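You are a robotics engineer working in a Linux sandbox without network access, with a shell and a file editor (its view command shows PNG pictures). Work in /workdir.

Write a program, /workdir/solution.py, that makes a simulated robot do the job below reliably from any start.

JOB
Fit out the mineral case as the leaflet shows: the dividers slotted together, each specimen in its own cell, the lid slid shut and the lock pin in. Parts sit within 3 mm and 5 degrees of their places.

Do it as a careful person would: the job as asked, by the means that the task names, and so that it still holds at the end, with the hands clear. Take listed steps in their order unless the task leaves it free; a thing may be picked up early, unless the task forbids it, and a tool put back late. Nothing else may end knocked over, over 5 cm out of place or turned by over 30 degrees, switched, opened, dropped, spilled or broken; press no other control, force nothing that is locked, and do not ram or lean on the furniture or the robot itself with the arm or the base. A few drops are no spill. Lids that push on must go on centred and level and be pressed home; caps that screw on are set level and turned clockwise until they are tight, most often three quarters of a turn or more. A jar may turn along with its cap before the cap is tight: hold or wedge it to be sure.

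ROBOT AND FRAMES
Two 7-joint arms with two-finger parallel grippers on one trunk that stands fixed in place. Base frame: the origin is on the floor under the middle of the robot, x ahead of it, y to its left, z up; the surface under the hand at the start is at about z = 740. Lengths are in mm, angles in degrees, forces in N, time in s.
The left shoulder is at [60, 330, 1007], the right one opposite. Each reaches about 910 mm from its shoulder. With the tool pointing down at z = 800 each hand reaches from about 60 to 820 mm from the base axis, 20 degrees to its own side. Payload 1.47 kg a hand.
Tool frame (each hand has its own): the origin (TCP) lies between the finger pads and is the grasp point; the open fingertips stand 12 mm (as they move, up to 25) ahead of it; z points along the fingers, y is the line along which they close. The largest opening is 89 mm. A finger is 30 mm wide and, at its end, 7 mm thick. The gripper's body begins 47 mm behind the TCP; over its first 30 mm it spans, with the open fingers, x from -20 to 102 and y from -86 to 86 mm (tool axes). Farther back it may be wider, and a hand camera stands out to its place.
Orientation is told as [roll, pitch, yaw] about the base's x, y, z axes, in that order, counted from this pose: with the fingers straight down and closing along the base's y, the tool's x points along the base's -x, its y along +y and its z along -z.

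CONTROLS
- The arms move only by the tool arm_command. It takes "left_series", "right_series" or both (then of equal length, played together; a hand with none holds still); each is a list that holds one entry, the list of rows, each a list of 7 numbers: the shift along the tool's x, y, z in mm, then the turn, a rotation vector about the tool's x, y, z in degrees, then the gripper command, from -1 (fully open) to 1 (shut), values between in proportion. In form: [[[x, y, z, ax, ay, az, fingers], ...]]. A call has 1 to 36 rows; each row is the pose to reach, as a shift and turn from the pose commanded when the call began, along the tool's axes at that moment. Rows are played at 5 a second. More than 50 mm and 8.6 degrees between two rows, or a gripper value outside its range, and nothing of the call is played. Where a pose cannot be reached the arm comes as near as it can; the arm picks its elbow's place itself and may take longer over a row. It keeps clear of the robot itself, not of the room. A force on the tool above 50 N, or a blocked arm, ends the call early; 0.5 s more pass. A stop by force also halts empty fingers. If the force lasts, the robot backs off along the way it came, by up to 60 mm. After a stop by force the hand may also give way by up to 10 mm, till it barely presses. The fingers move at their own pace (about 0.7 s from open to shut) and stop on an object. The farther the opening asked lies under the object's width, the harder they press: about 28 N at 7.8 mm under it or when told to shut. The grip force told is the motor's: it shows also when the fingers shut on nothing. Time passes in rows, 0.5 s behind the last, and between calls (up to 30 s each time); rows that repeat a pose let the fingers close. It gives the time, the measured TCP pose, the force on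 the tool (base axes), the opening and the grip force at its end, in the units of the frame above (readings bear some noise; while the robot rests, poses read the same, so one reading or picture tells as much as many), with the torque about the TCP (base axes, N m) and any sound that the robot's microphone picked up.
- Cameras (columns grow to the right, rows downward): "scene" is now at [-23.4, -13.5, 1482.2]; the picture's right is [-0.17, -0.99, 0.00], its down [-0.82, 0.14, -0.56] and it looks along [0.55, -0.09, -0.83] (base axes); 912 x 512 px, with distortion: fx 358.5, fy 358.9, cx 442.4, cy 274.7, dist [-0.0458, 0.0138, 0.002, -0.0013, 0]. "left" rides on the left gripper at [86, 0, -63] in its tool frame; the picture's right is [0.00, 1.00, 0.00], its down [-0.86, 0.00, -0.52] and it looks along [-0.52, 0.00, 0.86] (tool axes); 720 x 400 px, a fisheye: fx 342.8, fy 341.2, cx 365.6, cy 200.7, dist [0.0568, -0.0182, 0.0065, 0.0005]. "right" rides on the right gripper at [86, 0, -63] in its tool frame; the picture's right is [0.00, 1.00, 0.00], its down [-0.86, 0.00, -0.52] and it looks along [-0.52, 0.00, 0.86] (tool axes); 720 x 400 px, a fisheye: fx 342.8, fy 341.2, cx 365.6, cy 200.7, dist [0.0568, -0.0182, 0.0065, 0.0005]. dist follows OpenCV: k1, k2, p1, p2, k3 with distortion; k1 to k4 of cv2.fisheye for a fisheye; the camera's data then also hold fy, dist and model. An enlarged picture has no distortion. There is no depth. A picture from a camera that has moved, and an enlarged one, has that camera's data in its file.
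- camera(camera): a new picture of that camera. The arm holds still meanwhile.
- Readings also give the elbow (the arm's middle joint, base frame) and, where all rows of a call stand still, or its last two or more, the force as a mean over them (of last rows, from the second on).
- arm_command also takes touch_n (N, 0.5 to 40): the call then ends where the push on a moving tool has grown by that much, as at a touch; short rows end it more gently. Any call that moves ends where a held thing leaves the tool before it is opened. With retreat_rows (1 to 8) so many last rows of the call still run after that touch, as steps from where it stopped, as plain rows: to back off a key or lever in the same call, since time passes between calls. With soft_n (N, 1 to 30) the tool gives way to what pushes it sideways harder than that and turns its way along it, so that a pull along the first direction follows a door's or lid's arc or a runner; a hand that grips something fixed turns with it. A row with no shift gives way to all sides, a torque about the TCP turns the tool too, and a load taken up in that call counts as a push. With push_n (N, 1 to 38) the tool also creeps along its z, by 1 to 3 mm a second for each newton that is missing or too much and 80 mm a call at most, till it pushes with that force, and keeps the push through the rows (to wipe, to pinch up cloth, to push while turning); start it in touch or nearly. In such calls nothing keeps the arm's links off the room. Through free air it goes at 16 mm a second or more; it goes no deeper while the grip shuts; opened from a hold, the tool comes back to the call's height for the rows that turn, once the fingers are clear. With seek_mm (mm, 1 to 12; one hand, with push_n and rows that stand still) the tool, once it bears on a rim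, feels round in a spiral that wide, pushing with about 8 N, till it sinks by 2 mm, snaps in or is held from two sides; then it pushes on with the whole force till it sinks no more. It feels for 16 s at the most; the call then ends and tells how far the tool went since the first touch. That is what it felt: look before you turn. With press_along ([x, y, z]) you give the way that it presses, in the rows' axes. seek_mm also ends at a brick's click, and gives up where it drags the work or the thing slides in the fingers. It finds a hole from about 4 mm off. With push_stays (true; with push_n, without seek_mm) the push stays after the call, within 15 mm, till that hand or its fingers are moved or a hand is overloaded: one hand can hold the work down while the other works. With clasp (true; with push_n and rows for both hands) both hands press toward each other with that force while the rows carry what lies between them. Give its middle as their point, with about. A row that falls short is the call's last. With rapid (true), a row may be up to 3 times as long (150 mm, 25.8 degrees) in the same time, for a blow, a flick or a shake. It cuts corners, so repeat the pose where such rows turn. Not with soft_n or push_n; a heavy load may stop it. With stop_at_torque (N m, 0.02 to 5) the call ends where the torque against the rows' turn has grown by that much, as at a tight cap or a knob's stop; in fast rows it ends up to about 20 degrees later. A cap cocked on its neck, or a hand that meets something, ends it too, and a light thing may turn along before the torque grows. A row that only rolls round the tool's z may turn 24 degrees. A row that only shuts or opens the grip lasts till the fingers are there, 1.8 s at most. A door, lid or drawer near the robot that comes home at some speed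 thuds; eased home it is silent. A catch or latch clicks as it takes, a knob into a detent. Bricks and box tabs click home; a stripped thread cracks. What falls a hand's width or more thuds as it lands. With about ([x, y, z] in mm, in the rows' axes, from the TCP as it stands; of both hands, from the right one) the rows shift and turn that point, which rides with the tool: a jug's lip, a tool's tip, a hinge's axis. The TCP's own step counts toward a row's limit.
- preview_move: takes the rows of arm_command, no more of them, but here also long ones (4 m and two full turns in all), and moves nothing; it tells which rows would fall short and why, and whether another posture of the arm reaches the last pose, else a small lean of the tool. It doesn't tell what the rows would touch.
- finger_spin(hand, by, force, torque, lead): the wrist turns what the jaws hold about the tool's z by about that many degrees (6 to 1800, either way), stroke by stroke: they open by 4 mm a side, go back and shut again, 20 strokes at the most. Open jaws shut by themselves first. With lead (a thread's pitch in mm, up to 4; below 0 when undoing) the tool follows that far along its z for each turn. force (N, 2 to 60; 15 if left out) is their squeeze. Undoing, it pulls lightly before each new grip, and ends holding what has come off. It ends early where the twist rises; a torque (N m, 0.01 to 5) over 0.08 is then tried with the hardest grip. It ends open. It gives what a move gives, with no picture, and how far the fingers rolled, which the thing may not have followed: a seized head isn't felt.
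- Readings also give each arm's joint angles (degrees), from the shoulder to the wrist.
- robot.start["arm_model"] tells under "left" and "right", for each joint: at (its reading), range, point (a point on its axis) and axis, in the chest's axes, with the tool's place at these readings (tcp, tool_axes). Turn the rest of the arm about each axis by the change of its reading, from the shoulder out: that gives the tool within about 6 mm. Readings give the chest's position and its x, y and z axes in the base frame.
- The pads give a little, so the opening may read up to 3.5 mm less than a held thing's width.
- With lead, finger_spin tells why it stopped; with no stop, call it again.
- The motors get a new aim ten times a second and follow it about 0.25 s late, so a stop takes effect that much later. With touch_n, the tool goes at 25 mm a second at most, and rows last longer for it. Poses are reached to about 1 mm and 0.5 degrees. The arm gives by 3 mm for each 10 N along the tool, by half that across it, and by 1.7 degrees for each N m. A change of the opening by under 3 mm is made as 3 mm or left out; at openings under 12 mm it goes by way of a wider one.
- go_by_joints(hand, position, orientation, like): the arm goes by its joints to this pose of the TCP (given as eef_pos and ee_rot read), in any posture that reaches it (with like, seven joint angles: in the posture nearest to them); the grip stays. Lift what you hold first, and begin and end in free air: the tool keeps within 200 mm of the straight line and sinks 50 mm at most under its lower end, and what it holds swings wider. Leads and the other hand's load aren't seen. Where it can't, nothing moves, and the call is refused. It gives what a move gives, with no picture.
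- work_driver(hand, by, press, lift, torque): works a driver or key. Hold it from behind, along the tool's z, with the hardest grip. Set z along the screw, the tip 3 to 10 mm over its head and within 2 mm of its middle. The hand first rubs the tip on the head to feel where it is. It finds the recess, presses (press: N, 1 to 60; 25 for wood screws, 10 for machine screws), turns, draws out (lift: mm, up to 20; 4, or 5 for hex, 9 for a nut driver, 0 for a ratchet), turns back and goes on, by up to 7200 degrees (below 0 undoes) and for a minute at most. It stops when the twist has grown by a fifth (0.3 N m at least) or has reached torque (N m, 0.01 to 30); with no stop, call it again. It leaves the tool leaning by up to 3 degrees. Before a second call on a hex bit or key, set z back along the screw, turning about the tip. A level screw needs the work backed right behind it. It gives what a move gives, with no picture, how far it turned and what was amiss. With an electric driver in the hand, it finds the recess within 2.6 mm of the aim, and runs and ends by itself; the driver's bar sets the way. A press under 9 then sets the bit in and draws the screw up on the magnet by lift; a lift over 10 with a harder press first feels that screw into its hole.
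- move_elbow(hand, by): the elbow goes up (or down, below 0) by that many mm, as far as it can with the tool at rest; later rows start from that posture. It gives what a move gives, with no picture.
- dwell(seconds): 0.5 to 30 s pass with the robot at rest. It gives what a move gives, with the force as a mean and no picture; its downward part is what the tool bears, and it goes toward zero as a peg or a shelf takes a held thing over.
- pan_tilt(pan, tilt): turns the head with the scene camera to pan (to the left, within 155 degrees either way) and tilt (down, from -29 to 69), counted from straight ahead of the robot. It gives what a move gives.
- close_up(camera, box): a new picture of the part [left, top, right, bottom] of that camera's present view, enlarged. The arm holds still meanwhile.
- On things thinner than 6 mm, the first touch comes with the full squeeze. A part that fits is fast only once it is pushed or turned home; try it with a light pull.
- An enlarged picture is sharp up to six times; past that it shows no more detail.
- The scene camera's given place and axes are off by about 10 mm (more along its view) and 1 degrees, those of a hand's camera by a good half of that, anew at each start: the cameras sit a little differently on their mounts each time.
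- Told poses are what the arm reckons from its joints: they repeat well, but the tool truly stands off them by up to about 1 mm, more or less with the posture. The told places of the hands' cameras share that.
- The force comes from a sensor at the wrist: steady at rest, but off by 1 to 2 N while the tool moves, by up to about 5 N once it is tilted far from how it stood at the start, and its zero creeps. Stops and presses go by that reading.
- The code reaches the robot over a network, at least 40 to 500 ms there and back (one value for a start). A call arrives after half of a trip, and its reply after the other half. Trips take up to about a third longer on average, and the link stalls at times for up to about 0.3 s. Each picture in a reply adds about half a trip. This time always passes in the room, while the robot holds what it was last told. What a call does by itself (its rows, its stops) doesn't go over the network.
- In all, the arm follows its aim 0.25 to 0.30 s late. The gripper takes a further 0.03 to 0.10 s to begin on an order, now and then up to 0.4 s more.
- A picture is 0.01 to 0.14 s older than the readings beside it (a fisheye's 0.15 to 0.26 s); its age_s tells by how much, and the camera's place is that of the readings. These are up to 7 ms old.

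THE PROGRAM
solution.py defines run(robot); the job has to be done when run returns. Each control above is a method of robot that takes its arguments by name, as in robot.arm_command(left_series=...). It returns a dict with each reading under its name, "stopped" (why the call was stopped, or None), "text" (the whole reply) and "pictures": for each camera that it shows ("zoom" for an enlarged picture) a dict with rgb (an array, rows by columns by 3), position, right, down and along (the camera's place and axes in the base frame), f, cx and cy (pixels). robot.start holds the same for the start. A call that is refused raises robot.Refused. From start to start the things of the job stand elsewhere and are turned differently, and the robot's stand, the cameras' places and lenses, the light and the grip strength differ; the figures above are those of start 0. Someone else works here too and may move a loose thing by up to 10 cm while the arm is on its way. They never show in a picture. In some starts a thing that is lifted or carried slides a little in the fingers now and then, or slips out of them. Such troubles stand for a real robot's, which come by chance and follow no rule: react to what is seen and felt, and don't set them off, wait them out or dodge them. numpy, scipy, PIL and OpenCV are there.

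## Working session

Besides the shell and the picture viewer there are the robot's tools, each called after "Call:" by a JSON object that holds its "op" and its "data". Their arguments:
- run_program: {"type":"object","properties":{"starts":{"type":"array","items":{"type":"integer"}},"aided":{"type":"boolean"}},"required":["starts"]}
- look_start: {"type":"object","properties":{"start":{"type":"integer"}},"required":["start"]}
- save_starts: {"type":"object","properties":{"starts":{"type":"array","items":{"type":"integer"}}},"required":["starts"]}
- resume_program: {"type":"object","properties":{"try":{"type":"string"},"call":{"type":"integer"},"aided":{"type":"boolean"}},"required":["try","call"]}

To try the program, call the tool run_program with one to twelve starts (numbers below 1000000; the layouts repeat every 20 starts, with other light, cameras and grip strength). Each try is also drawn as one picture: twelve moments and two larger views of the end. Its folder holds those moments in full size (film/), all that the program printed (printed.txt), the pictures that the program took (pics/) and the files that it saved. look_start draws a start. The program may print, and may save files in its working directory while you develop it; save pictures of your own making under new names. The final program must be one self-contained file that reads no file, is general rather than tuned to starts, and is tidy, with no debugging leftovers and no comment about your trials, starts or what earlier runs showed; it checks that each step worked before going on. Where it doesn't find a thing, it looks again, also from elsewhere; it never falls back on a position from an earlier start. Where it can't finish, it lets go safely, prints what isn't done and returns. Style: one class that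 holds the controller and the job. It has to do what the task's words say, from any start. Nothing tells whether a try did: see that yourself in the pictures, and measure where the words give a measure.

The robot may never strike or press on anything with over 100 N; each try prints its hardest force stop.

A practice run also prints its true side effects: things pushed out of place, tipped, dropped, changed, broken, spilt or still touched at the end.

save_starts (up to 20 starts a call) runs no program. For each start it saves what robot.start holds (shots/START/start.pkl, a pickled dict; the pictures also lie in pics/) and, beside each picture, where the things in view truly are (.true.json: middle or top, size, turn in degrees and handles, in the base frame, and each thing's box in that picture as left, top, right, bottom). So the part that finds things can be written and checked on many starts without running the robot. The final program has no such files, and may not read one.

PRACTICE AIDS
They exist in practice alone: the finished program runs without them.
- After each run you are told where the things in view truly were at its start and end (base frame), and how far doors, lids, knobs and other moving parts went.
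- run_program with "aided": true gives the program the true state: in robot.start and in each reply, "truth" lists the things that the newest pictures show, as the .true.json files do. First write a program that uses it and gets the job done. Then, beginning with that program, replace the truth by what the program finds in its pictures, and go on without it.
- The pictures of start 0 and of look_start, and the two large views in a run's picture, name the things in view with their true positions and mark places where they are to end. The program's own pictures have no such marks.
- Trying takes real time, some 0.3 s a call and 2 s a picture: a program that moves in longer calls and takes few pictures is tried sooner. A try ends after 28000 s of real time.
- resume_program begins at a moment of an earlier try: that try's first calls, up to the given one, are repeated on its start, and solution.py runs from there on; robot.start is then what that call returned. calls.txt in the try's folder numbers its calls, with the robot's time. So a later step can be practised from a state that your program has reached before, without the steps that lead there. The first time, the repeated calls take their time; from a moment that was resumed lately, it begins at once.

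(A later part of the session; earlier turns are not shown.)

```bash
cd /workdir; grep -nE "=====|LEAN|TROUBLE|DROP|inspect|feel grasp|SURVEY|50 N|above" runs/032_start48/log.txt | cut -c1-230 | head -32
```

```text
1:   ===== slide_lid () after call 0 real 0
4:   find inspect (644.5 -454.3 740.2 | yaw -92.08 tilt 0.0) moved [-0.6 -0.5  0.2  0.   0.  -0.1] score 0.89/351
10:   find inspect (644.4 -454.3 740.3 | yaw -92.06 tilt 0.0) moved [-0.1 -0.1  0.   0.   0.   0. ] score 0.89/351
13:   feel grasp left 0.0
16:   DROP at row 5 of 6 (564.0 -521.9 843.0 | yaw -173.44 tilt 1.5)
19:   TROUBLE it was lost on the way
31:   LEAN (547.6 -411.5 751.2 | yaw -84.30 tilt 4.9) 0.82/1031 19s
33:   SURVEY (539.0 -157.7 740.0 | yaw -88.44 tilt 0.0) {'lid': [[542.0, -405.0]], 'pin': [[376.0, -298.0]]}
38:   find inspect (547.5 -412.9 740.1 | yaw -84.32 tilt 0.0) moved [ 8.5  3.9  0.1  0.   0.  -2.3] score 0.56/351
39:   LEAN (547.5 -412.0 750.5 | yaw -84.47 tilt 4.9) 0.94/351 5s
45:   find inspect (548.0 -412.2 750.4 | yaw -84.50 tilt 4.9) moved [ 0.2  0.5 -0.1 -0.  -0.  -0. ] score 0.97/351
48:   feel grasp left 0.0
84:   ===== lock_lid () after call 61 real 132
95:   SURVEY (539.6 -158.3 740.0 | yaw -88.46 tilt 0.0) {'lid': [], 'pin': [[376.0, -298.0]]}
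104:   find inspect (375.4 -297.7 747.0 | yaw 80.41 tilt 0.0) moved [0.1 1.1 0.  0.  0.  0.4] score 0.94/124
107:   feel grasp left 0.0
110:   DROP at row 5 of 14 (454.3 -335.4 845.0 | yaw -98.45 tilt 0.0)
113:   TROUBLE it was lost on the way
126:   SURVEY (539.6 -158.6 740.0 | yaw -88.48 tilt 0.0) {'lid': [], 'pin': [[456.0, -292.0]]}
135:   SURVEY (539.6 -158.6 740.0 | yaw -88.48 tilt 0.0) {'lid': [], 'pin': [[456.0, -292.0]]}
144:   find inspect (454.8 -289.0 747.0 | yaw 146.96 tilt 0.0) moved [ 2.8 -1.5  0.   0.   0.   7. ] score 0.77/124
147:   feel grasp left 15.0
148:   TROUBLE the fingers met something on their way down
161:   SURVEY (539.5 -158.0 740.0 | yaw -88.42 tilt 0.0) {'lid': [], 'pin': [[454.0, -292.0]]}
170:   SURVEY (539.5 -158.0 740.0 | yaw -88.42 tilt 0.0) {'lid': [], 'pin': [[454.0, -292.0]]}
179:   find inspect (454.8 -288.7 747.0 | yaw 147.01 tilt 0.0) moved [ 1.9 -2.7  0.   0.   0.   7. ] score 0.77/124
182:   feel grasp left 28.5
183:   TROUBLE the fingers met something on their way down
196:   SURVEY (539.4 -158.2 740.0 | yaw -88.46 tilt 0.0) {'lid': [], 'pin': [[454.0, -292.0]]}
205:   SURVEY (539.4 -158.2 740.0 | yaw -88.46 tilt 0.0) {'lid': [], 'pin': [[454.0, -292.0]]}
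214:   find inspect (454.6 -288.9 747.0 | yaw 146.95 tilt 0.0) moved [ 1.9 -2.5  0.   0.   0.   6.9] score 0.78/124
215:#167 t1155.4  right=2 -> [460.0, -293.6, 823.3] [0.1, 0.2, -37.1] F[-1.0, 0.2, 3.0] T[-0.03, -0.02, 0.01] gap 31.7 q[-6, 1, 11, 142, 0, 37, -138] STOP stopped in row 2 (right hand): the force on the tool passed its limit at 50
```

```bash
cd /workdir; ls; wc -l src/*
```

```text
__pycache__
ba.py
build.sh
colours.pkl
dev.py
drop.py
dsets.py
e1.py
e2.py
e3.py
e4.py
e5.py
e6.py
e7.py
e8.py
e9.py
ed.py
f2.py
f3.py
fit.py
ik.py
lab.py
lay.py
lg
main.py
mon.py
off.py
p1.py
p2.py
p3.py
p4.py
p5.py
pics
r1.py
r10.py
r11.py
r12.py
r13.py
r14.py
r15.py
r2.py
r3.py
r4.py
r5.py
r6.py
r7.py
r8.py
r9.py
refit.pkl
refit0.pkl
roams.pkl
roams2.pkl
runs
s1.py
s2.py
s3.py
s3_0.txt
s3_1.txt
s4.py
s5.py
s6.py
s7.py
s8.py
shots
sm
solution.py
src
sroam0.pkl
sroam1.pkl
start0
state.pkl
survey.pkl
t1.py
t10.py
t11.py
t12.py
t13.py
t14.py
t15.py
t16.py
t17.py
t18.py
t19.py
t2.py
t20.py
t21.py
t22.py
t23.py
t24.py
t25.py
t26.py
t3.py
t4.py
t5.py
t6.py
t7.py
t8.py
t9.py
v.py
xs.py
   170 src/00_head.py
    28 src/10_init.py
    97 src/20_motion.py
    87 src/25_hands.py
   102 src/30_camera.py
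   117 src/40_models.py
   231 src/50_fit.py
   309 src/60_table.py
   188 src/70_case.py
   478 src/80_job.py
  1807 total
Ctx+2: roam()/views_round()/bar_model written (r3.py offline test on run 023 = forced drops by drop.py Collect); handover IK: LEFT=shift(430,y,930)@rot(x,90)@rot(z,roll), like (4,15,0,140,94,88,-65) roll 0=camera fwd, -90 down (J7 25), +90 up (-155)
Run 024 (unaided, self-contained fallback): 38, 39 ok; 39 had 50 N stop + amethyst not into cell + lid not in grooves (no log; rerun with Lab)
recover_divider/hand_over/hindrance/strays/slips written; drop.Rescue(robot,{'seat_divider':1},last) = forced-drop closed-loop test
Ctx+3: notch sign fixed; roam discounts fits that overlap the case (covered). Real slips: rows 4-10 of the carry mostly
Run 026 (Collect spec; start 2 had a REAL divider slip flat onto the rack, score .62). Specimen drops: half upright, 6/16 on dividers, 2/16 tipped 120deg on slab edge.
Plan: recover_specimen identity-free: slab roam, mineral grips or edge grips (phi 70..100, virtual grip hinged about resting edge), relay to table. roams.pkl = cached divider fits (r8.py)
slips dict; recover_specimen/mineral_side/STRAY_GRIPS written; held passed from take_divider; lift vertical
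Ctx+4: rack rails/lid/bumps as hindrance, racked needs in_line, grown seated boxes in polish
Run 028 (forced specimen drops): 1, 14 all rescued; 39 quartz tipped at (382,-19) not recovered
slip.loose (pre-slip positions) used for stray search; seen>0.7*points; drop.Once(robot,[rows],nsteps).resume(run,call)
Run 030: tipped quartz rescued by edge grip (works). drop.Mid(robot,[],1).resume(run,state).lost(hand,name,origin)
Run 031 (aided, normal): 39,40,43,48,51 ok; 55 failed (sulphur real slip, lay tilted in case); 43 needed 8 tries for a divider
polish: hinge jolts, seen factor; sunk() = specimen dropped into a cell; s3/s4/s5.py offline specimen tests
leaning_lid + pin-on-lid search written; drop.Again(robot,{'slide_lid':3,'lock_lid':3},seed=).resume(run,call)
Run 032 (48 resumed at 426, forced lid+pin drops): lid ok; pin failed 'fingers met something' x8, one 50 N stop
```

```bash
cd /workdir; cat src/80_job.py
```

```text
    # ---------------------------------------------------------------- dividers

    def seat_divider(self, number):
        self.bring_case(self.fillable)
        kind, seat = DIVIDER_SEATS[number]
        held = self.recover_divider(kind)
        held = self.take_divider(kind) if held is None else held
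        for _ in range(3):
            if self.enter_divider(kind, seat, held):
                self.release("right", 14.0)
                self.seated.append(number)
                return
            wall = self.case @ WALL_TOPS[kind]
            level = wall @ self.better_end(kind, wall) @ inv(held)
            self.carry("right", shift(0, 0, 25) @ level)
            self.feel("right", shift(0, 0, -8) @ level, 10.0)
        raise RuntimeError("it does not go into its slots")

    def better_end(self, kind, pose):
        """The turn to that end of a divider at which the right wrist grips it more easily."""
        return min((np.eye(4), rot("z", 180.0)), key=lambda end: abs(self.roll("right", pose @ end @ DIVIDER_GRIP[kind])))

    def take_divider(self, kind):
        """Lifts a divider from the rack and returns its pose in the tool's frame."""
        hand, grip, pose = self.approach(
            kind, lambda pose: self.choose([self.better_end(kind, pose) @ DIVIDER_GRIP[kind]], [pose], ["right"]), 18.0, 110.0)
        self.grasp(hand, pose @ grip, (1.0, 6.0), 14.0, 7.0)
        held = inv(self.aim[hand]) @ pose
        self.lift(hand)
        self.rack.append((self.loose[kind].pop(0), RAILS))
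        return held

    def enter_divider(self, kind, seat, held):
        """Lowers the divider in the right hand into its slots, and tells whether it is down in them.
        It has 1 mm of play between the walls, so its ends go in one after the other."""
        hand, half, end = "right", DIVIDER_LENGTH[kind] / 2.0, self.better_end(kind, self.case @ seat)
        held = self.align(hand, seat @ end @ shift(6, 0, 0), held, 58.0, lambda view, pose: self.held_divider(view, pose, half))

        def hover(along, height, dip):
            return (self.case @ seat @ shift(along - half, 0, height) @ rot("y", -dip) @ shift(half, 0, 0)
                    @ end @ inv(held))

        dip = 4.0 if kind == "short" else 1.0
        self.move(hand, hover(2.5, 51.0, dip))
        if not self.move(hand, hover(2.5, 39.0, dip), hover(-0.5, 38.0, dip), hover(-0.5, 27.0, dip),
                         hover(0.0, 26.0, 0.0), stride=1.8, turn=1.5, touch_n=6.0):
            return False
        above = self.feel(hand, hover(0.0, -4.0, 0.0), 6.0, 3.0) - 4.0
        if 2.5 < above < 14.0:
            self.feel(hand, hover(0.0, -8.0, 0.0), 20.0)
            self.move(hand, shift(0, 0, 4) @ self.aim[hand])
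            above = self.feel(hand, hover(0.0, -4.0, 0.0), 6.0) - 4.0
        return above < 3.5 and self.gap(hand) > 1.5

    def held_divider(self, view, pose, half):
        """The end that lies under the camera tells where the divider is."""
        sides = self.outline([((1 - half, -2, 20), (12 - half, -2, 20), 0.5),
                              ((12 - half, 2, 20), (1 - half, 2, 20), 0.5)], 0.0)
        end = [((-half, 1.0, 0), (-half, -1.0, 0), 0.1)]
        for edges, spread in ((sides, (0, 5, 0, 0, 0, 0)), (end, (10, 0, 0, 0, 0, 0))):
            pose = self.track(self.edge_model(edges, [], SHADES["wood on green"]), pose, [view], spread, 5.0).pose
        return pose

    def recover_divider(self, kind):
        """Takes up a divider that has slipped from the fingers and returns its pose in the tool's frame.
        Returns None if there is none, or if one from the rack had better be taken first to make room."""
        slip = self.slips.get(kind)
        if slip is None or vars(slip).pop("tried", False):
            return None
        self.sought, racked, fallen = kind, [], []
        for fit in self.strays(self.bar_model(kind), self.views_round(slip), SHADES["brass"], slip.point):
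            stands = tilt_of(fit.pose) > 75.0 and abs(fit.pose[2, 3] - TABLE - 17.0) < 2.5
            in_line = abs(fit.pose[:3, 0] @ self.rack[0][0][:3, 1]) < 0.05
            (racked if stands and in_line and self.beside_case(fit.pose, 10.0) else fallen).append(fit.pose)
        if any(tilt_of(pose) > 86.0 and abs(apply(inv(pose), slip.origin[:3, 3])[2]) < 3.0 for pose in racked):
            del self.slips[kind]
        if not (fallen and kind in self.slips):
            return None
        turn = max((0, 90, 180, 270), key=lambda turn: (fallen[0] @ rot("x", turn))[2, 2])
        width, bar = 4.0 if turn % 180 else DIVIDER_HEIGHT, fallen[0] @ rot("x", turn)
        bank = np.degrees(np.arctan2(bar[2, 1], bar[2, 2]))
        bar = bar @ rot("x", np.clip(bank, -15.0, 15.0) - bank)
        things = self.obstacles() + self.still_racked()
        options = [(self.hindrance(middle @ grip, width + room, things), abs(x) / 30.0 - room / 5.0, middle, grip, width + room)
                   for middle in (bar, bar @ rot("z", 180.0)) for x in np.arange(0.0, DIVIDER_LENGTH[kind] / 2.0, 6.0)
                   for grip in grips(-x, 0, 2, (0,)) if self.usable("right", middle @ grip) for room in (12.0, 6.0)]
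        self.require(options, "it has fallen out of reach")
        hindered, _, middle, grip, opening = min(options, key=lambda option: sum(option[:2]) + self.random.random())
        number = len(self.seated)
        if hindered and slip.left_for != number and kind in (later for later, _ in DIVIDER_SEATS[number + 1:]):
            slip.left_for = number
            return None
        slip.tried = True
        self.go("right", middle @ grip @ shift(0, 0, -60), opening)
        self.grasp("right", middle @ grip @ shift(0, 0, 6), (width - 4.0, width + 2.5), opening, 8.5)
        held = inv(self.aim["right"]) @ middle
        self.lift("right")
        self.carry("right", shift(0, 0, 900.0 - self.aim["right"][2, 3]) @ self.aim["right"])
        try:
            self.go_by_joints("left", *BEFORE_HANDOVER)
            self.hand_over(kind, held, width)
        finally:
            self.set_gap("left", 60.0)
            self.move("left", self.aim["left"] @ shift(0, 0, -60), BEFORE_HANDOVER[0], stride=25.0)
            self.go_by_joints("left", *PARKED["left"])
        self.load.origin = self.slips.pop(kind).origin
        return inv(DIVIDER_GRIP[kind])

    def hand_over(self, kind, held, width):
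        """The left hand takes the divider by its end and turns its notches the right way,
        and the right hand takes it back by its faces. held is the pose of its middle in the right tool."""
        half = DIVIDER_LENGTH[kind] / 2.0
        middle = flat(*apply(HANDOVER, (0, 0, half + 2.0)), 90.0)
        self.carry("right", middle @ inv(held))
        start = HANDOVER @ rot("z", 0.0 if width > 4.0 else -90.0)
        self.move("left", start @ shift(0, 0, -60), gap=60.0)
        self.grasp("left", start, (1.0, 6.5), 60.0)
        self.set_gap("right", width + 12.0)
        self.move("right", shift(0, 0, 50) @ self.aim["right"], stride=12.0)
        self.move("right", middle @ DIVIDER_GRIP[kind] @ shift(0, 0, -90), gap=60.0)
        self.require(self.move("left", HANDOVER) and self.gap("left") > 1.5, "it was lost between the hands")
        model = self.bar_model(kind)
        view = self.look("right", apply(middle, model.points), 30.0)
        fit = max((self.track(model, middle @ shift(x, y, 0), [view], (10, 10, 0.5, 0, 0, 5))
                   for x in (0, -4, 4) for y in (0, -4, 4, -8, 8)), key=lambda fit: fit.score)
        self.require(fit.score > 0.5, "it is not seen in the left hand")
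        notched = 0.0
        for x in NOTCHES[kind]:
            tone, shown = self.sample(view, self.lattice(fit.pose, (x - 8.0, x, x + 8.0), (-6.0, 6.0), 2.0), view.tone)
            notched += shown.all() * np.diff(norm(tone[:, 1] - tone[:, ::2].mean(1), axis=1))[0]
        bar = fit.pose @ rot("x", -90.0 if (notched > 0.0) == (kind == "long") else 90.0)
        turned = HANDOVER @ rot("z", np.copysign(90.0, bar[0, 2]))
        self.require(self.move("left", turned) and self.gap("left") > 1.5, "it was lost between the hands")
        goal = turned @ inv(HANDOVER) @ bar @ shift(0, 0, -DIVIDER_HEIGHT / 2.0) @ DIVIDER_GRIP[kind]
        self.move("right", goal @ shift(0, 0, -50), gap=18.0)
        self.grasp("right", goal, (1.0, 6.0), 14.0)

    # ---------------------------------------------------------------- specimens

    def place_specimen(self, name):
        if name in self.filled:
            return
        self.bring_case(self.fillable)

        def direct(pose):
            return self.choose(SQUARE_GRIPS, [pose, self.case @ CELLS[name]], ["right"]) or self.choose(
                SQUARE_GRIPS, [pose, self.case @ CELLS[name]], ["left"])

        def plan(pose):
            return direct(pose) or self.choose(SPECIMEN_GRIPS, [pose])

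        for _ in range(4):
            hand, grip, pose = self.approach(name, plan, 46.0, 65.0)
            if tilt_of(grip) < 1.0 and abs(grip[1, 1]) > 0.9 and self.usable(hand, self.case @ CELLS[name] @ grip):
                break
            self.relay(name, hand, grip, pose)
        else:
            raise RuntimeError("no hand reaches both it and its cell")
        held = self.pick_specimen(hand, grip, pose)
        for _ in range(3):
            held = self.align(hand, CELLS[name], held, 52.0, self.held_specimen)
            goal = self.case @ CELLS[name] @ inv(held)
            self.move(hand, shift(0, 0, 49) @ goal)
            self.feel(hand, shift(0, 0, 25) @ goal, 4.0, 4.0)
            if self.feel(hand, shift(0, 0, 15) @ goal, 3.0, 1.5) < 1.5 and self.feel(hand, shift(0, 0, -1.5) @ goal, 4.0) < 9.0:
                self.release(hand, self.gap(hand) + 5.0, 75.0)
                self.note_filled(name)
                self.refit_case(self.look(hand))
                return
        raise RuntimeError("it does not go into its cell")

    def pick_specimen(self, hand, grip, pose):
        """Lifts a specimen and returns its pose in the tool's frame."""
        self.grasp(hand, pose @ grip, (14.0, 36.0), 46.0)
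        self.lift(hand, 15.0)
        view = self.look(hand, apply(self.aim[hand] @ inv(grip), corners((-32, 32), (-32, 32))))
        model, spread = self.models["specimen"], (5, 5, 3, 0, 0, 10)
        rough = self.find(model, [view], view.tool @ inv(grip) @ shift(0, 2, 0), 6.0, np.arange(-12, 13, 3), 0.7, 4, spread)
        fits = [self.track(model, rough.pose @ rot("z", turn), [view], spread, 1.75) for turn in (-4, 4)]
        return inv(view.tool) @ max(rough, *fits, key=lambda fit: fit.score).pose

    def held_specimen(self, view, pose):
        """A specimen can slide in the fingers only along their pads."""
        model = self.models["specimen"]
        fits = [self.track(model, pose @ shift(x, 0, z), [view], (5, 0, 5, 0, 0, 0), 1.5)
                for z in (0, -2, -4, -6, 2) for x in (0, -3, 3)]
        fit = max(fits, key=lambda fit: fit.score - 0.01 * norm(fit.pose[:3, 3] - pose[:3, 3]))
        return self.track(model, fit.pose, [view], (1, 1, 0, 0, 0, 3), 0.7).pose

    def relay(self, name, hand, grip, pose, taken=False, opening=46.0):
        """Moves a specimen to a free spot from which the right hand can take it to its cell.
        If there is none, it moves another one away from such a spot instead."""
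        cell = self.case @ CELLS[name]
        upright = [option for option in SQUARE_GRIPS if self.usable("right", cell @ option)] or SQUARE_GRIPS

        def first_suitable(spots, spare):
            places = (flat(*spot, yaw_of(pose) + turn) for spot in spots
                      for turn in (0, 30, -30, 60, -60, 90, -90, 135, -135, 180))
            return next((place for place in places if self.usable(hand, place @ grip, 10.0)
                         and self.choose(upright, [place], ["right"], spare)), None)

        for room, spare in ((48.0, 40.0), (42.0, 10.0)):
            place = first_suitable(self.free_spots((pose[:3, 3] + cell[:3, 3]) / 2.0, room, taken), spare)
            if place is not None:
                self.grasp(hand, pose @ grip, (14.0, opening - 2.0), opening)
                self.lift(hand)
                self.set_down(hand, place @ grip)
                self.loose[name] = [place]
                return
        others = [other for other in self.specimen_areas() if hand == "left" and other != name
                  and first_suitable([self.loose[other][0][:3, 3]], 30.0) is not None]
        self.require(others, "there is no free spot to pass it on")
        other = min(others, key=lambda other: self.loose[other][0][1, 3])
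        self.relay(other, *self.approach(other, lambda it: self.choose(SPECIMEN_GRIPS, [it], ["right"]), 46.0, 65.0))

    def recover_specimen(self, name):
        """Stands a specimen that has slipped on a free spot, unless it has landed in its own place,
        or upright on the table with room round it."""
        def upright(pose):
            return pose[2, 2] > 0.99 and pose[2, 3] < TABLE + 3.5

        slip = self.slips[name]
        if vars(slip).pop("tried", False):
            return
        self.sought, self.loose = name, {**slip.loose, name: []}
        views, things = self.views_round(slip), self.obstacles()
        sunk = [pose for other, cell in CELLS.items() if other not in self.filled and (pose := self.sunk(views, cell)) is not None]
        if any(norm(step_of(inv(self.case @ CELLS[name]) @ pose)) < 10.0 for pose in sunk):
            self.note_filled(name)
            return
        poses = sunk or [self.mineral_side(views, fit.pose)
                         for fit in self.strays(self.plate_model(), views, SHADES["white"], slip.point)]
        if not poses:
            return
        pose = min(poses, key=upright)
        if upright(pose):
            pose = self.label_to_front(views, flat(*pose[:2, 3], TABLE, yaw_of(pose)), 6.0)
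            self.loose[name] = [pose]
            if not self.hindrance(pose @ SQUARE_GRIPS[0], 46.0, things):
                return
        crosswise = 3.0 if sunk or upright(pose) else 0.0
        options = [(self.hindrance(pose @ grip, opening, things) + tilt_of(pose @ grip) / 15.0 + tilt_of(grip) / 30.0
                    + crosswise * abs(grip[0, 1]) + tip / 8.0 - opening / 8.0 + (hand == "left") + self.random.random(),
                    hand, grip, opening, tip) for grip, opening, tip in STRAY_GRIPS for hand in SHOULDER
                   if (pose @ grip)[2, 2] < -0.58 and self.usable(hand, pose @ grip)]
        slip.tried = True
        self.require(options, f"the {name} has fallen where no hand can take it")
        _, hand, grip, opening, tip = min(options, key=lambda option: option[0])
        hinge = shift(-23.5, 0, 2) @ rot("y", -tip) @ shift(23.5, 0, -2)
        self.go(hand, pose @ grip @ shift(0, 0, -60), opening)
        self.relay(name, hand, hinge @ grip, pose @ inv(hinge), opening=opening)
        slip.hand, slip.point, slip.tried = hand, self.loose[name][0][:3, 3], False

    def note_filled(self, name):
        self.filled.append(name)
        self.loose.pop(name, None)
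        self.slips.pop(name, None)

    # ---------------------------------------------------------------- lid and pin

    def slide_lid(self):
        if self.loose["lid"] or not self.lid_on:
            self.lid_on = False
            self.enter_lid()
        for _ in range(3):
            lid = self.sight_lid()
            out = apply(inv(self.case), lid[:3, 3])[0]
            if out < 1.2:
                return
            choice = self.choose(LID_GRIPS, [lid, self.case @ shift(0, 0, LEDGE)])
            self.require(choice, "the lid's handle is out of reach")
            hand, grip = choice
            self.go(hand, lid @ grip @ shift(0, 0, -40), 36.0)
            self.grasp(hand, lid @ grip, (11.0, 19.0), 36.0)
            self.load = None
            self.feel(hand, self.case @ shift(-3.0, 0, LEDGE) @ grip, 12.0, 4.0)
            self.release(hand, 36.0)
        raise RuntimeError("the lid does not shut")

    def enter_lid(self):
        """Takes the lid by its handle, leads its nose into the grooves and slides it along them."""
        hand, _, _ = self.approach("lid", lambda pose: self.choose(LID_GRIPS, [pose]), 36.0, 150.0)
        self.locate_case(hand)
        self.bring_case(self.closable)
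        hand, grip, pose = self.approach(
            "lid", lambda pose: self.choose(LID_GRIPS, [pose, *self.lid_way(self.case)]), 36.0, 150.0)
        self.grasp(hand, pose @ grip, (11.0, 19.0), 36.0)
        self.lift(hand, 25.0 + 3.0 * tilt_of(pose))

        def nose_at(x, y, z, dip, skew):
            return self.case @ flat(x, y, LEDGE + z, skew) @ rot("y", -dip) @ shift(-LID_NOSE, 0, 0) @ grip

        ready = shift(0, 0, 20) @ nose_at(*LID_ENTRY[0])
        if abs(self.roll(hand, ready) - self.roll(hand, self.aim[hand])) > 40.0:
            for end in (self.aim[hand], ready):
                self.carry(hand, flat(420.0, SHOULDER[hand][1], CRUISE, 180.0 - self.roll(hand, end) - yaw_of(grip))
                           @ shift(*-grip[:3, 3]) @ grip)
        self.carry(hand, ready)
        view = self.look(hand)
        grip = inv(self.held_lid(view, view.tool @ inv(grip))) @ view.tool
        free = self.force(hand)
        for point in LID_ENTRY:
            for _ in range(1 if point[0] > 60 else 3):
                if (short := self.feel(hand, nose_at(*point), 4.0, 3.0 if point[0] > 90 else 4.0)) < 3.0:
                    break
            if short > 3.0 or (self.force(hand) - free) @ self.case[:3, 0] > 2.5:
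                if self.gap(hand) > 1.5:
                    self.move(hand, self.case @ shift(135.0 - LID_NOSE, 0, LEDGE + 1.0) @ grip, stride=6.0)
                self.lid_on = self.gap(hand) < 1.5 and point[0] < 80
                raise RuntimeError("the lid does not run in its grooves")
        self.load, self.lid_on, self.loose["lid"] = None, True, []
        self.feel(hand, nose_at(LID_NOSE - 2.5, 0.0, 0.4, 0.0, 0.0), 8.0)
        self.release(hand, 36.0)

    def held_lid(self, view, pose):
        handle = shift(HOLE_X, 0.0, 10.0)
        starts = [(0, y, z, roll, 0, 0) for roll in (0, 2, -2, 4, -4, 6, -6) for z in (0, -3, -6) for y in (0, 3, -3)]
        fits = [self.track(self.models["lid"], pose @ handle @ nudge(start) @ inv(handle), [view],
                           (1, 3, 3, 0, 0.1, 0.1), 1.5, handle[:3, 3]) for start in starts]
        return max(fits, key=lambda fit: fit.score - 0.02 * norm(step_of(inv(pose) @ fit.pose))).pose

    def sight_lid(self, hands=tuple(SHOULDER)):
        """Finds the case again, and returns the pose of the lid in its grooves."""
        lid = self.case @ shift(0, 0, LEDGE)
        choice = self.choose(grips(HOLE_X - 30.0, 0, 140.0, (180, 90, 270, 0)), [lid], hands)
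        self.require(choice, "the lid is out of sight")
        hand, above = choice
        self.go(hand, lid @ above, FULL_GAP)
        view = self.look(hand)
        fit = self.find(self.case_model(), [view], self.case, 15.0, (-2, -1, 0, 1, 2), 1.0, spread=FLAT_ON_TABLE)
        self.require(fit.score > 0.5, "the case is not where it was")
        self.case = flat(*fit.pose[:2, 3], TABLE, yaw_of(fit.pose))
        fit = self.find(self.models["lid in grooves"], [view], fit.pose @ shift(110, 0, LEDGE), (115.0, 3.0), (0,),
                        1.0, 6, (10, 1, 0, 0, 0, 0.5))
        self.require(fit.score > 0.5, "the lid is not seen in its grooves")
        return flat(*fit.pose[:2, 3], TABLE + LEDGE, yaw_of(fit.pose))

    def can_lean(self, hand, pin, spare=0.0):
        """Whether the hand can take the leaning grip on the pin, with the lean across its forearm."""
        pose = pin @ LEANING_PIN_GRIP
        return self.usable(hand, pose, spare) and 45.0 + spare < abs(self.roll(hand, pose)) < 135.0 - spare

    def lock_lid(self):
        if not self.pin_in:
            self.insert_pin()
        above = self.press_pin()
        self.pin_in = above > -5.0
        self.require(abs(above) < 2.5, "the pin is not home")

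    def insert_pin(self):
        """The pin lies flat and has to end upright, so it is gripped with the tool leaning by about
        half a right angle, and put in with the tool leaning the other way."""
        self.survey()
        hand = next((hand for hand in SHOULDER if self.can_lean(hand, self.case @ PIN_SEAT)), None)
        self.require(hand, "the lock's hole is out of reach")
        seat = self.sight_lid([hand]) @ shift(0, 0, -LEDGE) @ PIN_SEAT
        pose = self.lay_pin_ready(hand)
        goal = pose @ LEANING_PIN_GRIP
        self.go(hand, shift(0, 0, 60) @ goal, 32.0)
        self.move(hand, shift(0, 0, 12) @ goal)
        self.require(self.feel(hand, shift(0, 0, -8) @ goal, 3.0, 2.0) < 16.0, "the fingers met something beside the pin")
        self.move(hand, shift(0, 0, 1) @ self.aim[hand])
        self.shut(hand, (10.0, 16.0), 32.0)
        view = self.look(hand, apply(pose, corners((-30, 40), (-30, 30))))
        fit = self.track(self.models["pin"], pose, [view])
        self.require(fit.score > 0.5, "the pin is not seen in the fingers")
        held = inv(view.tool) @ fit.pose
        self.lift(hand)
        self.carry(hand, shift(0, 0, PIN_SHAFT + 30.0) @ seat @ inv(held))
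        self.move(hand, shift(0, 0, PIN_SHAFT + 5.0) @ seat @ inv(held))
        view = self.look(hand, apply(seat, corners((-45, 15), (-30, 30))))
        held = inv(view.tool) @ self.track(self.models["pin"], view.tool @ held, [view], (5, 2, 0, 0, 0, 3), 4.0).pose
        for miss in [0.0] + [radius * 1j ** quarter for radius in (2.0, 2.5 + 2.5j, 4.5) for quarter in range(4)]:
            goal = seat @ shift(0, miss.imag, miss.real) @ inv(held)
            self.move(hand, shift(0, 0, PIN_SHAFT + 4.0) @ goal)
            if self.feel(hand, shift(0, 0, 12) @ goal, 4.0, 2.0) < 6.0:
                break
            self.move(hand, shift(0, 0, 6) @ self.aim[hand])
        else:
            raise RuntimeError("the pin does not find its hole")
        self.require(self.gap(hand) > 1.5, "it was lost on the way")
        self.release(hand, 24.0)
        self.pin_in = True

    def lay_pin_ready(self, hand):
        """Lays the pin where that hand has room to take it with the leaning grip, unless it lies so."""
        def ready(pose, spare):
            behind = self.lattice(pose, np.arange(-180.0, -35.0, 10.0), np.arange(-70.0, 71.0, 10.0))
            return self.can_lean(hand, pose, spare) and not self.map_at(self.occupied, behind).any()

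        def plan(pose):
            return self.choose(PIN_GRIPS, [pose], [hand]) or self.choose(PIN_GRIPS, [pose])

        for _ in range(4):
            taker, grip, pose = self.approach("pin", plan, 32.0, 75.0)
            if taker == hand and ready(pose, 0.0):
                return pose
            places = [flat(x, y, TABLE + 7.0, self.bearing(hand, shift(x, y, 0)) + turn)
                      for x, y, _ in self.free_spots(pose[:3, 3], 50.0) for turn in (-90, 90)]
            place = next((place for place in places if ready(place, 25.0) and self.usable(taker, place @ grip, 10.0)
                          and self.choose(PIN_GRIPS, [place], [hand], 25.0)), None)
            if place is None and taker != hand:
                place = next((place for place in places if self.usable(taker, place @ grip, 10.0)
                              and self.choose(PIN_GRIPS, [place], [hand], 25.0)), None)
            self.require(place is not None, "there is no room to take the pin up")
            self.grasp(taker, pose @ grip, (10.0, 16.0), 32.0, 14.0)
            self.lift(taker)
            self.set_down(taker, place @ grip)
            self.loose["pin"] = [place]
        raise RuntimeError("the pin does not stay where it is laid")

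    def press_pin(self):
        """Presses where the pin's head belongs with the shut fingers. Returns how far it then stands
        above its place; if there is no pin, that is below zero."""
        top = grips(HOLE_X, 0, LEDGE + HANDLE_TOP + PIN_HEAD + 3.0, (180, 90, 270, 0))
        choice = self.choose(top, [self.case], sorted(SHOULDER, key=lambda hand: hand != self.active))
        self.require(choice, "the pin's head is out of reach")
        hand, goal = choice[0], self.case @ choice[1]
        self.go(hand, shift(0, 0, 30) @ goal, 0.0)
        above = self.feel(hand, shift(0, 0, -7) @ goal, 6.0) - 7.0
        if above > 1.5:
            self.feel(hand, shift(0, 0, -12) @ goal, 30.0)
            self.move(hand, shift(0, 0, 5) @ self.aim[hand])
            above = self.feel(hand, shift(0, 0, -7) @ goal, 6.0) - 7.0
        self.move(hand, shift(0, 0, 50) @ goal)
        return above

    # ---------------------------------------------------------------- the job

    def let_go(self):
        """Puts back what the working hand still holds, or notes where it was lost, and draws the hand clear."""
        hand = self.active
        if hand is None:
            return
        if self.load and self.grip[hand] == 0.0 and self.gap(hand) > 1.5:
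            try:
                self.set_down(hand, self.load.origin)
                return
            except RuntimeError as trouble:
                print(f"It could not be put back: {trouble}.")
        if self.load:
            here = self.aim[hand][:2, 3]
            back = self.load.origin[:2, 3] - here
            point = np.r_[here + back * min(0.5, 60.0 / (norm(back) + 1.0)), TABLE]
            self.slips[self.sought] = SimpleNamespace(
                hand=hand, point=point, turn=yaw_of(self.aim[hand]) - yaw_of(self.load.origin),
                origin=self.load.origin, loose=dict(self.loose), left_for=None)
        self.release(hand, max(self.grip[hand], self.gap(hand) + 8.0))

    def attempt(self, step, *arguments):
        """Does a step; after trouble it lets go, looks at the table anew and tries again."""
        for number in range(9):
            try:
                if number and step != self.prepare:
                    self.survey()
                    for name in CELLS.keys() & self.slips.keys():
                        self.recover_specimen(name)
                step(*arguments)
                self.bumps.clear()
                return True
            except (RuntimeError, self.robot.Refused) as trouble:
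                print(f"{step.__name__}{arguments}: {trouble}.")
                self.let_go()
        return False

    def run(self):
        steps = [("finding the case", self.prepare)]
        steps += [(f"divider {number + 1}", self.seat_divider, number) for number in range(len(DIVIDER_SEATS))]
        steps += [(name, self.place_specimen, name) for name in CELLS]
        steps += [("the lid", self.slide_lid), ("the pin", self.lock_lid)]
        while steps and self.attempt(*steps[0][1:]):
            steps.pop(0)
        self.park()
        print("Not done: " + ", ".join(step[0] for step in steps) if steps else "The case is fitted out and locked.")


def run(robot):
    MineralCaseJob(robot).run()
```

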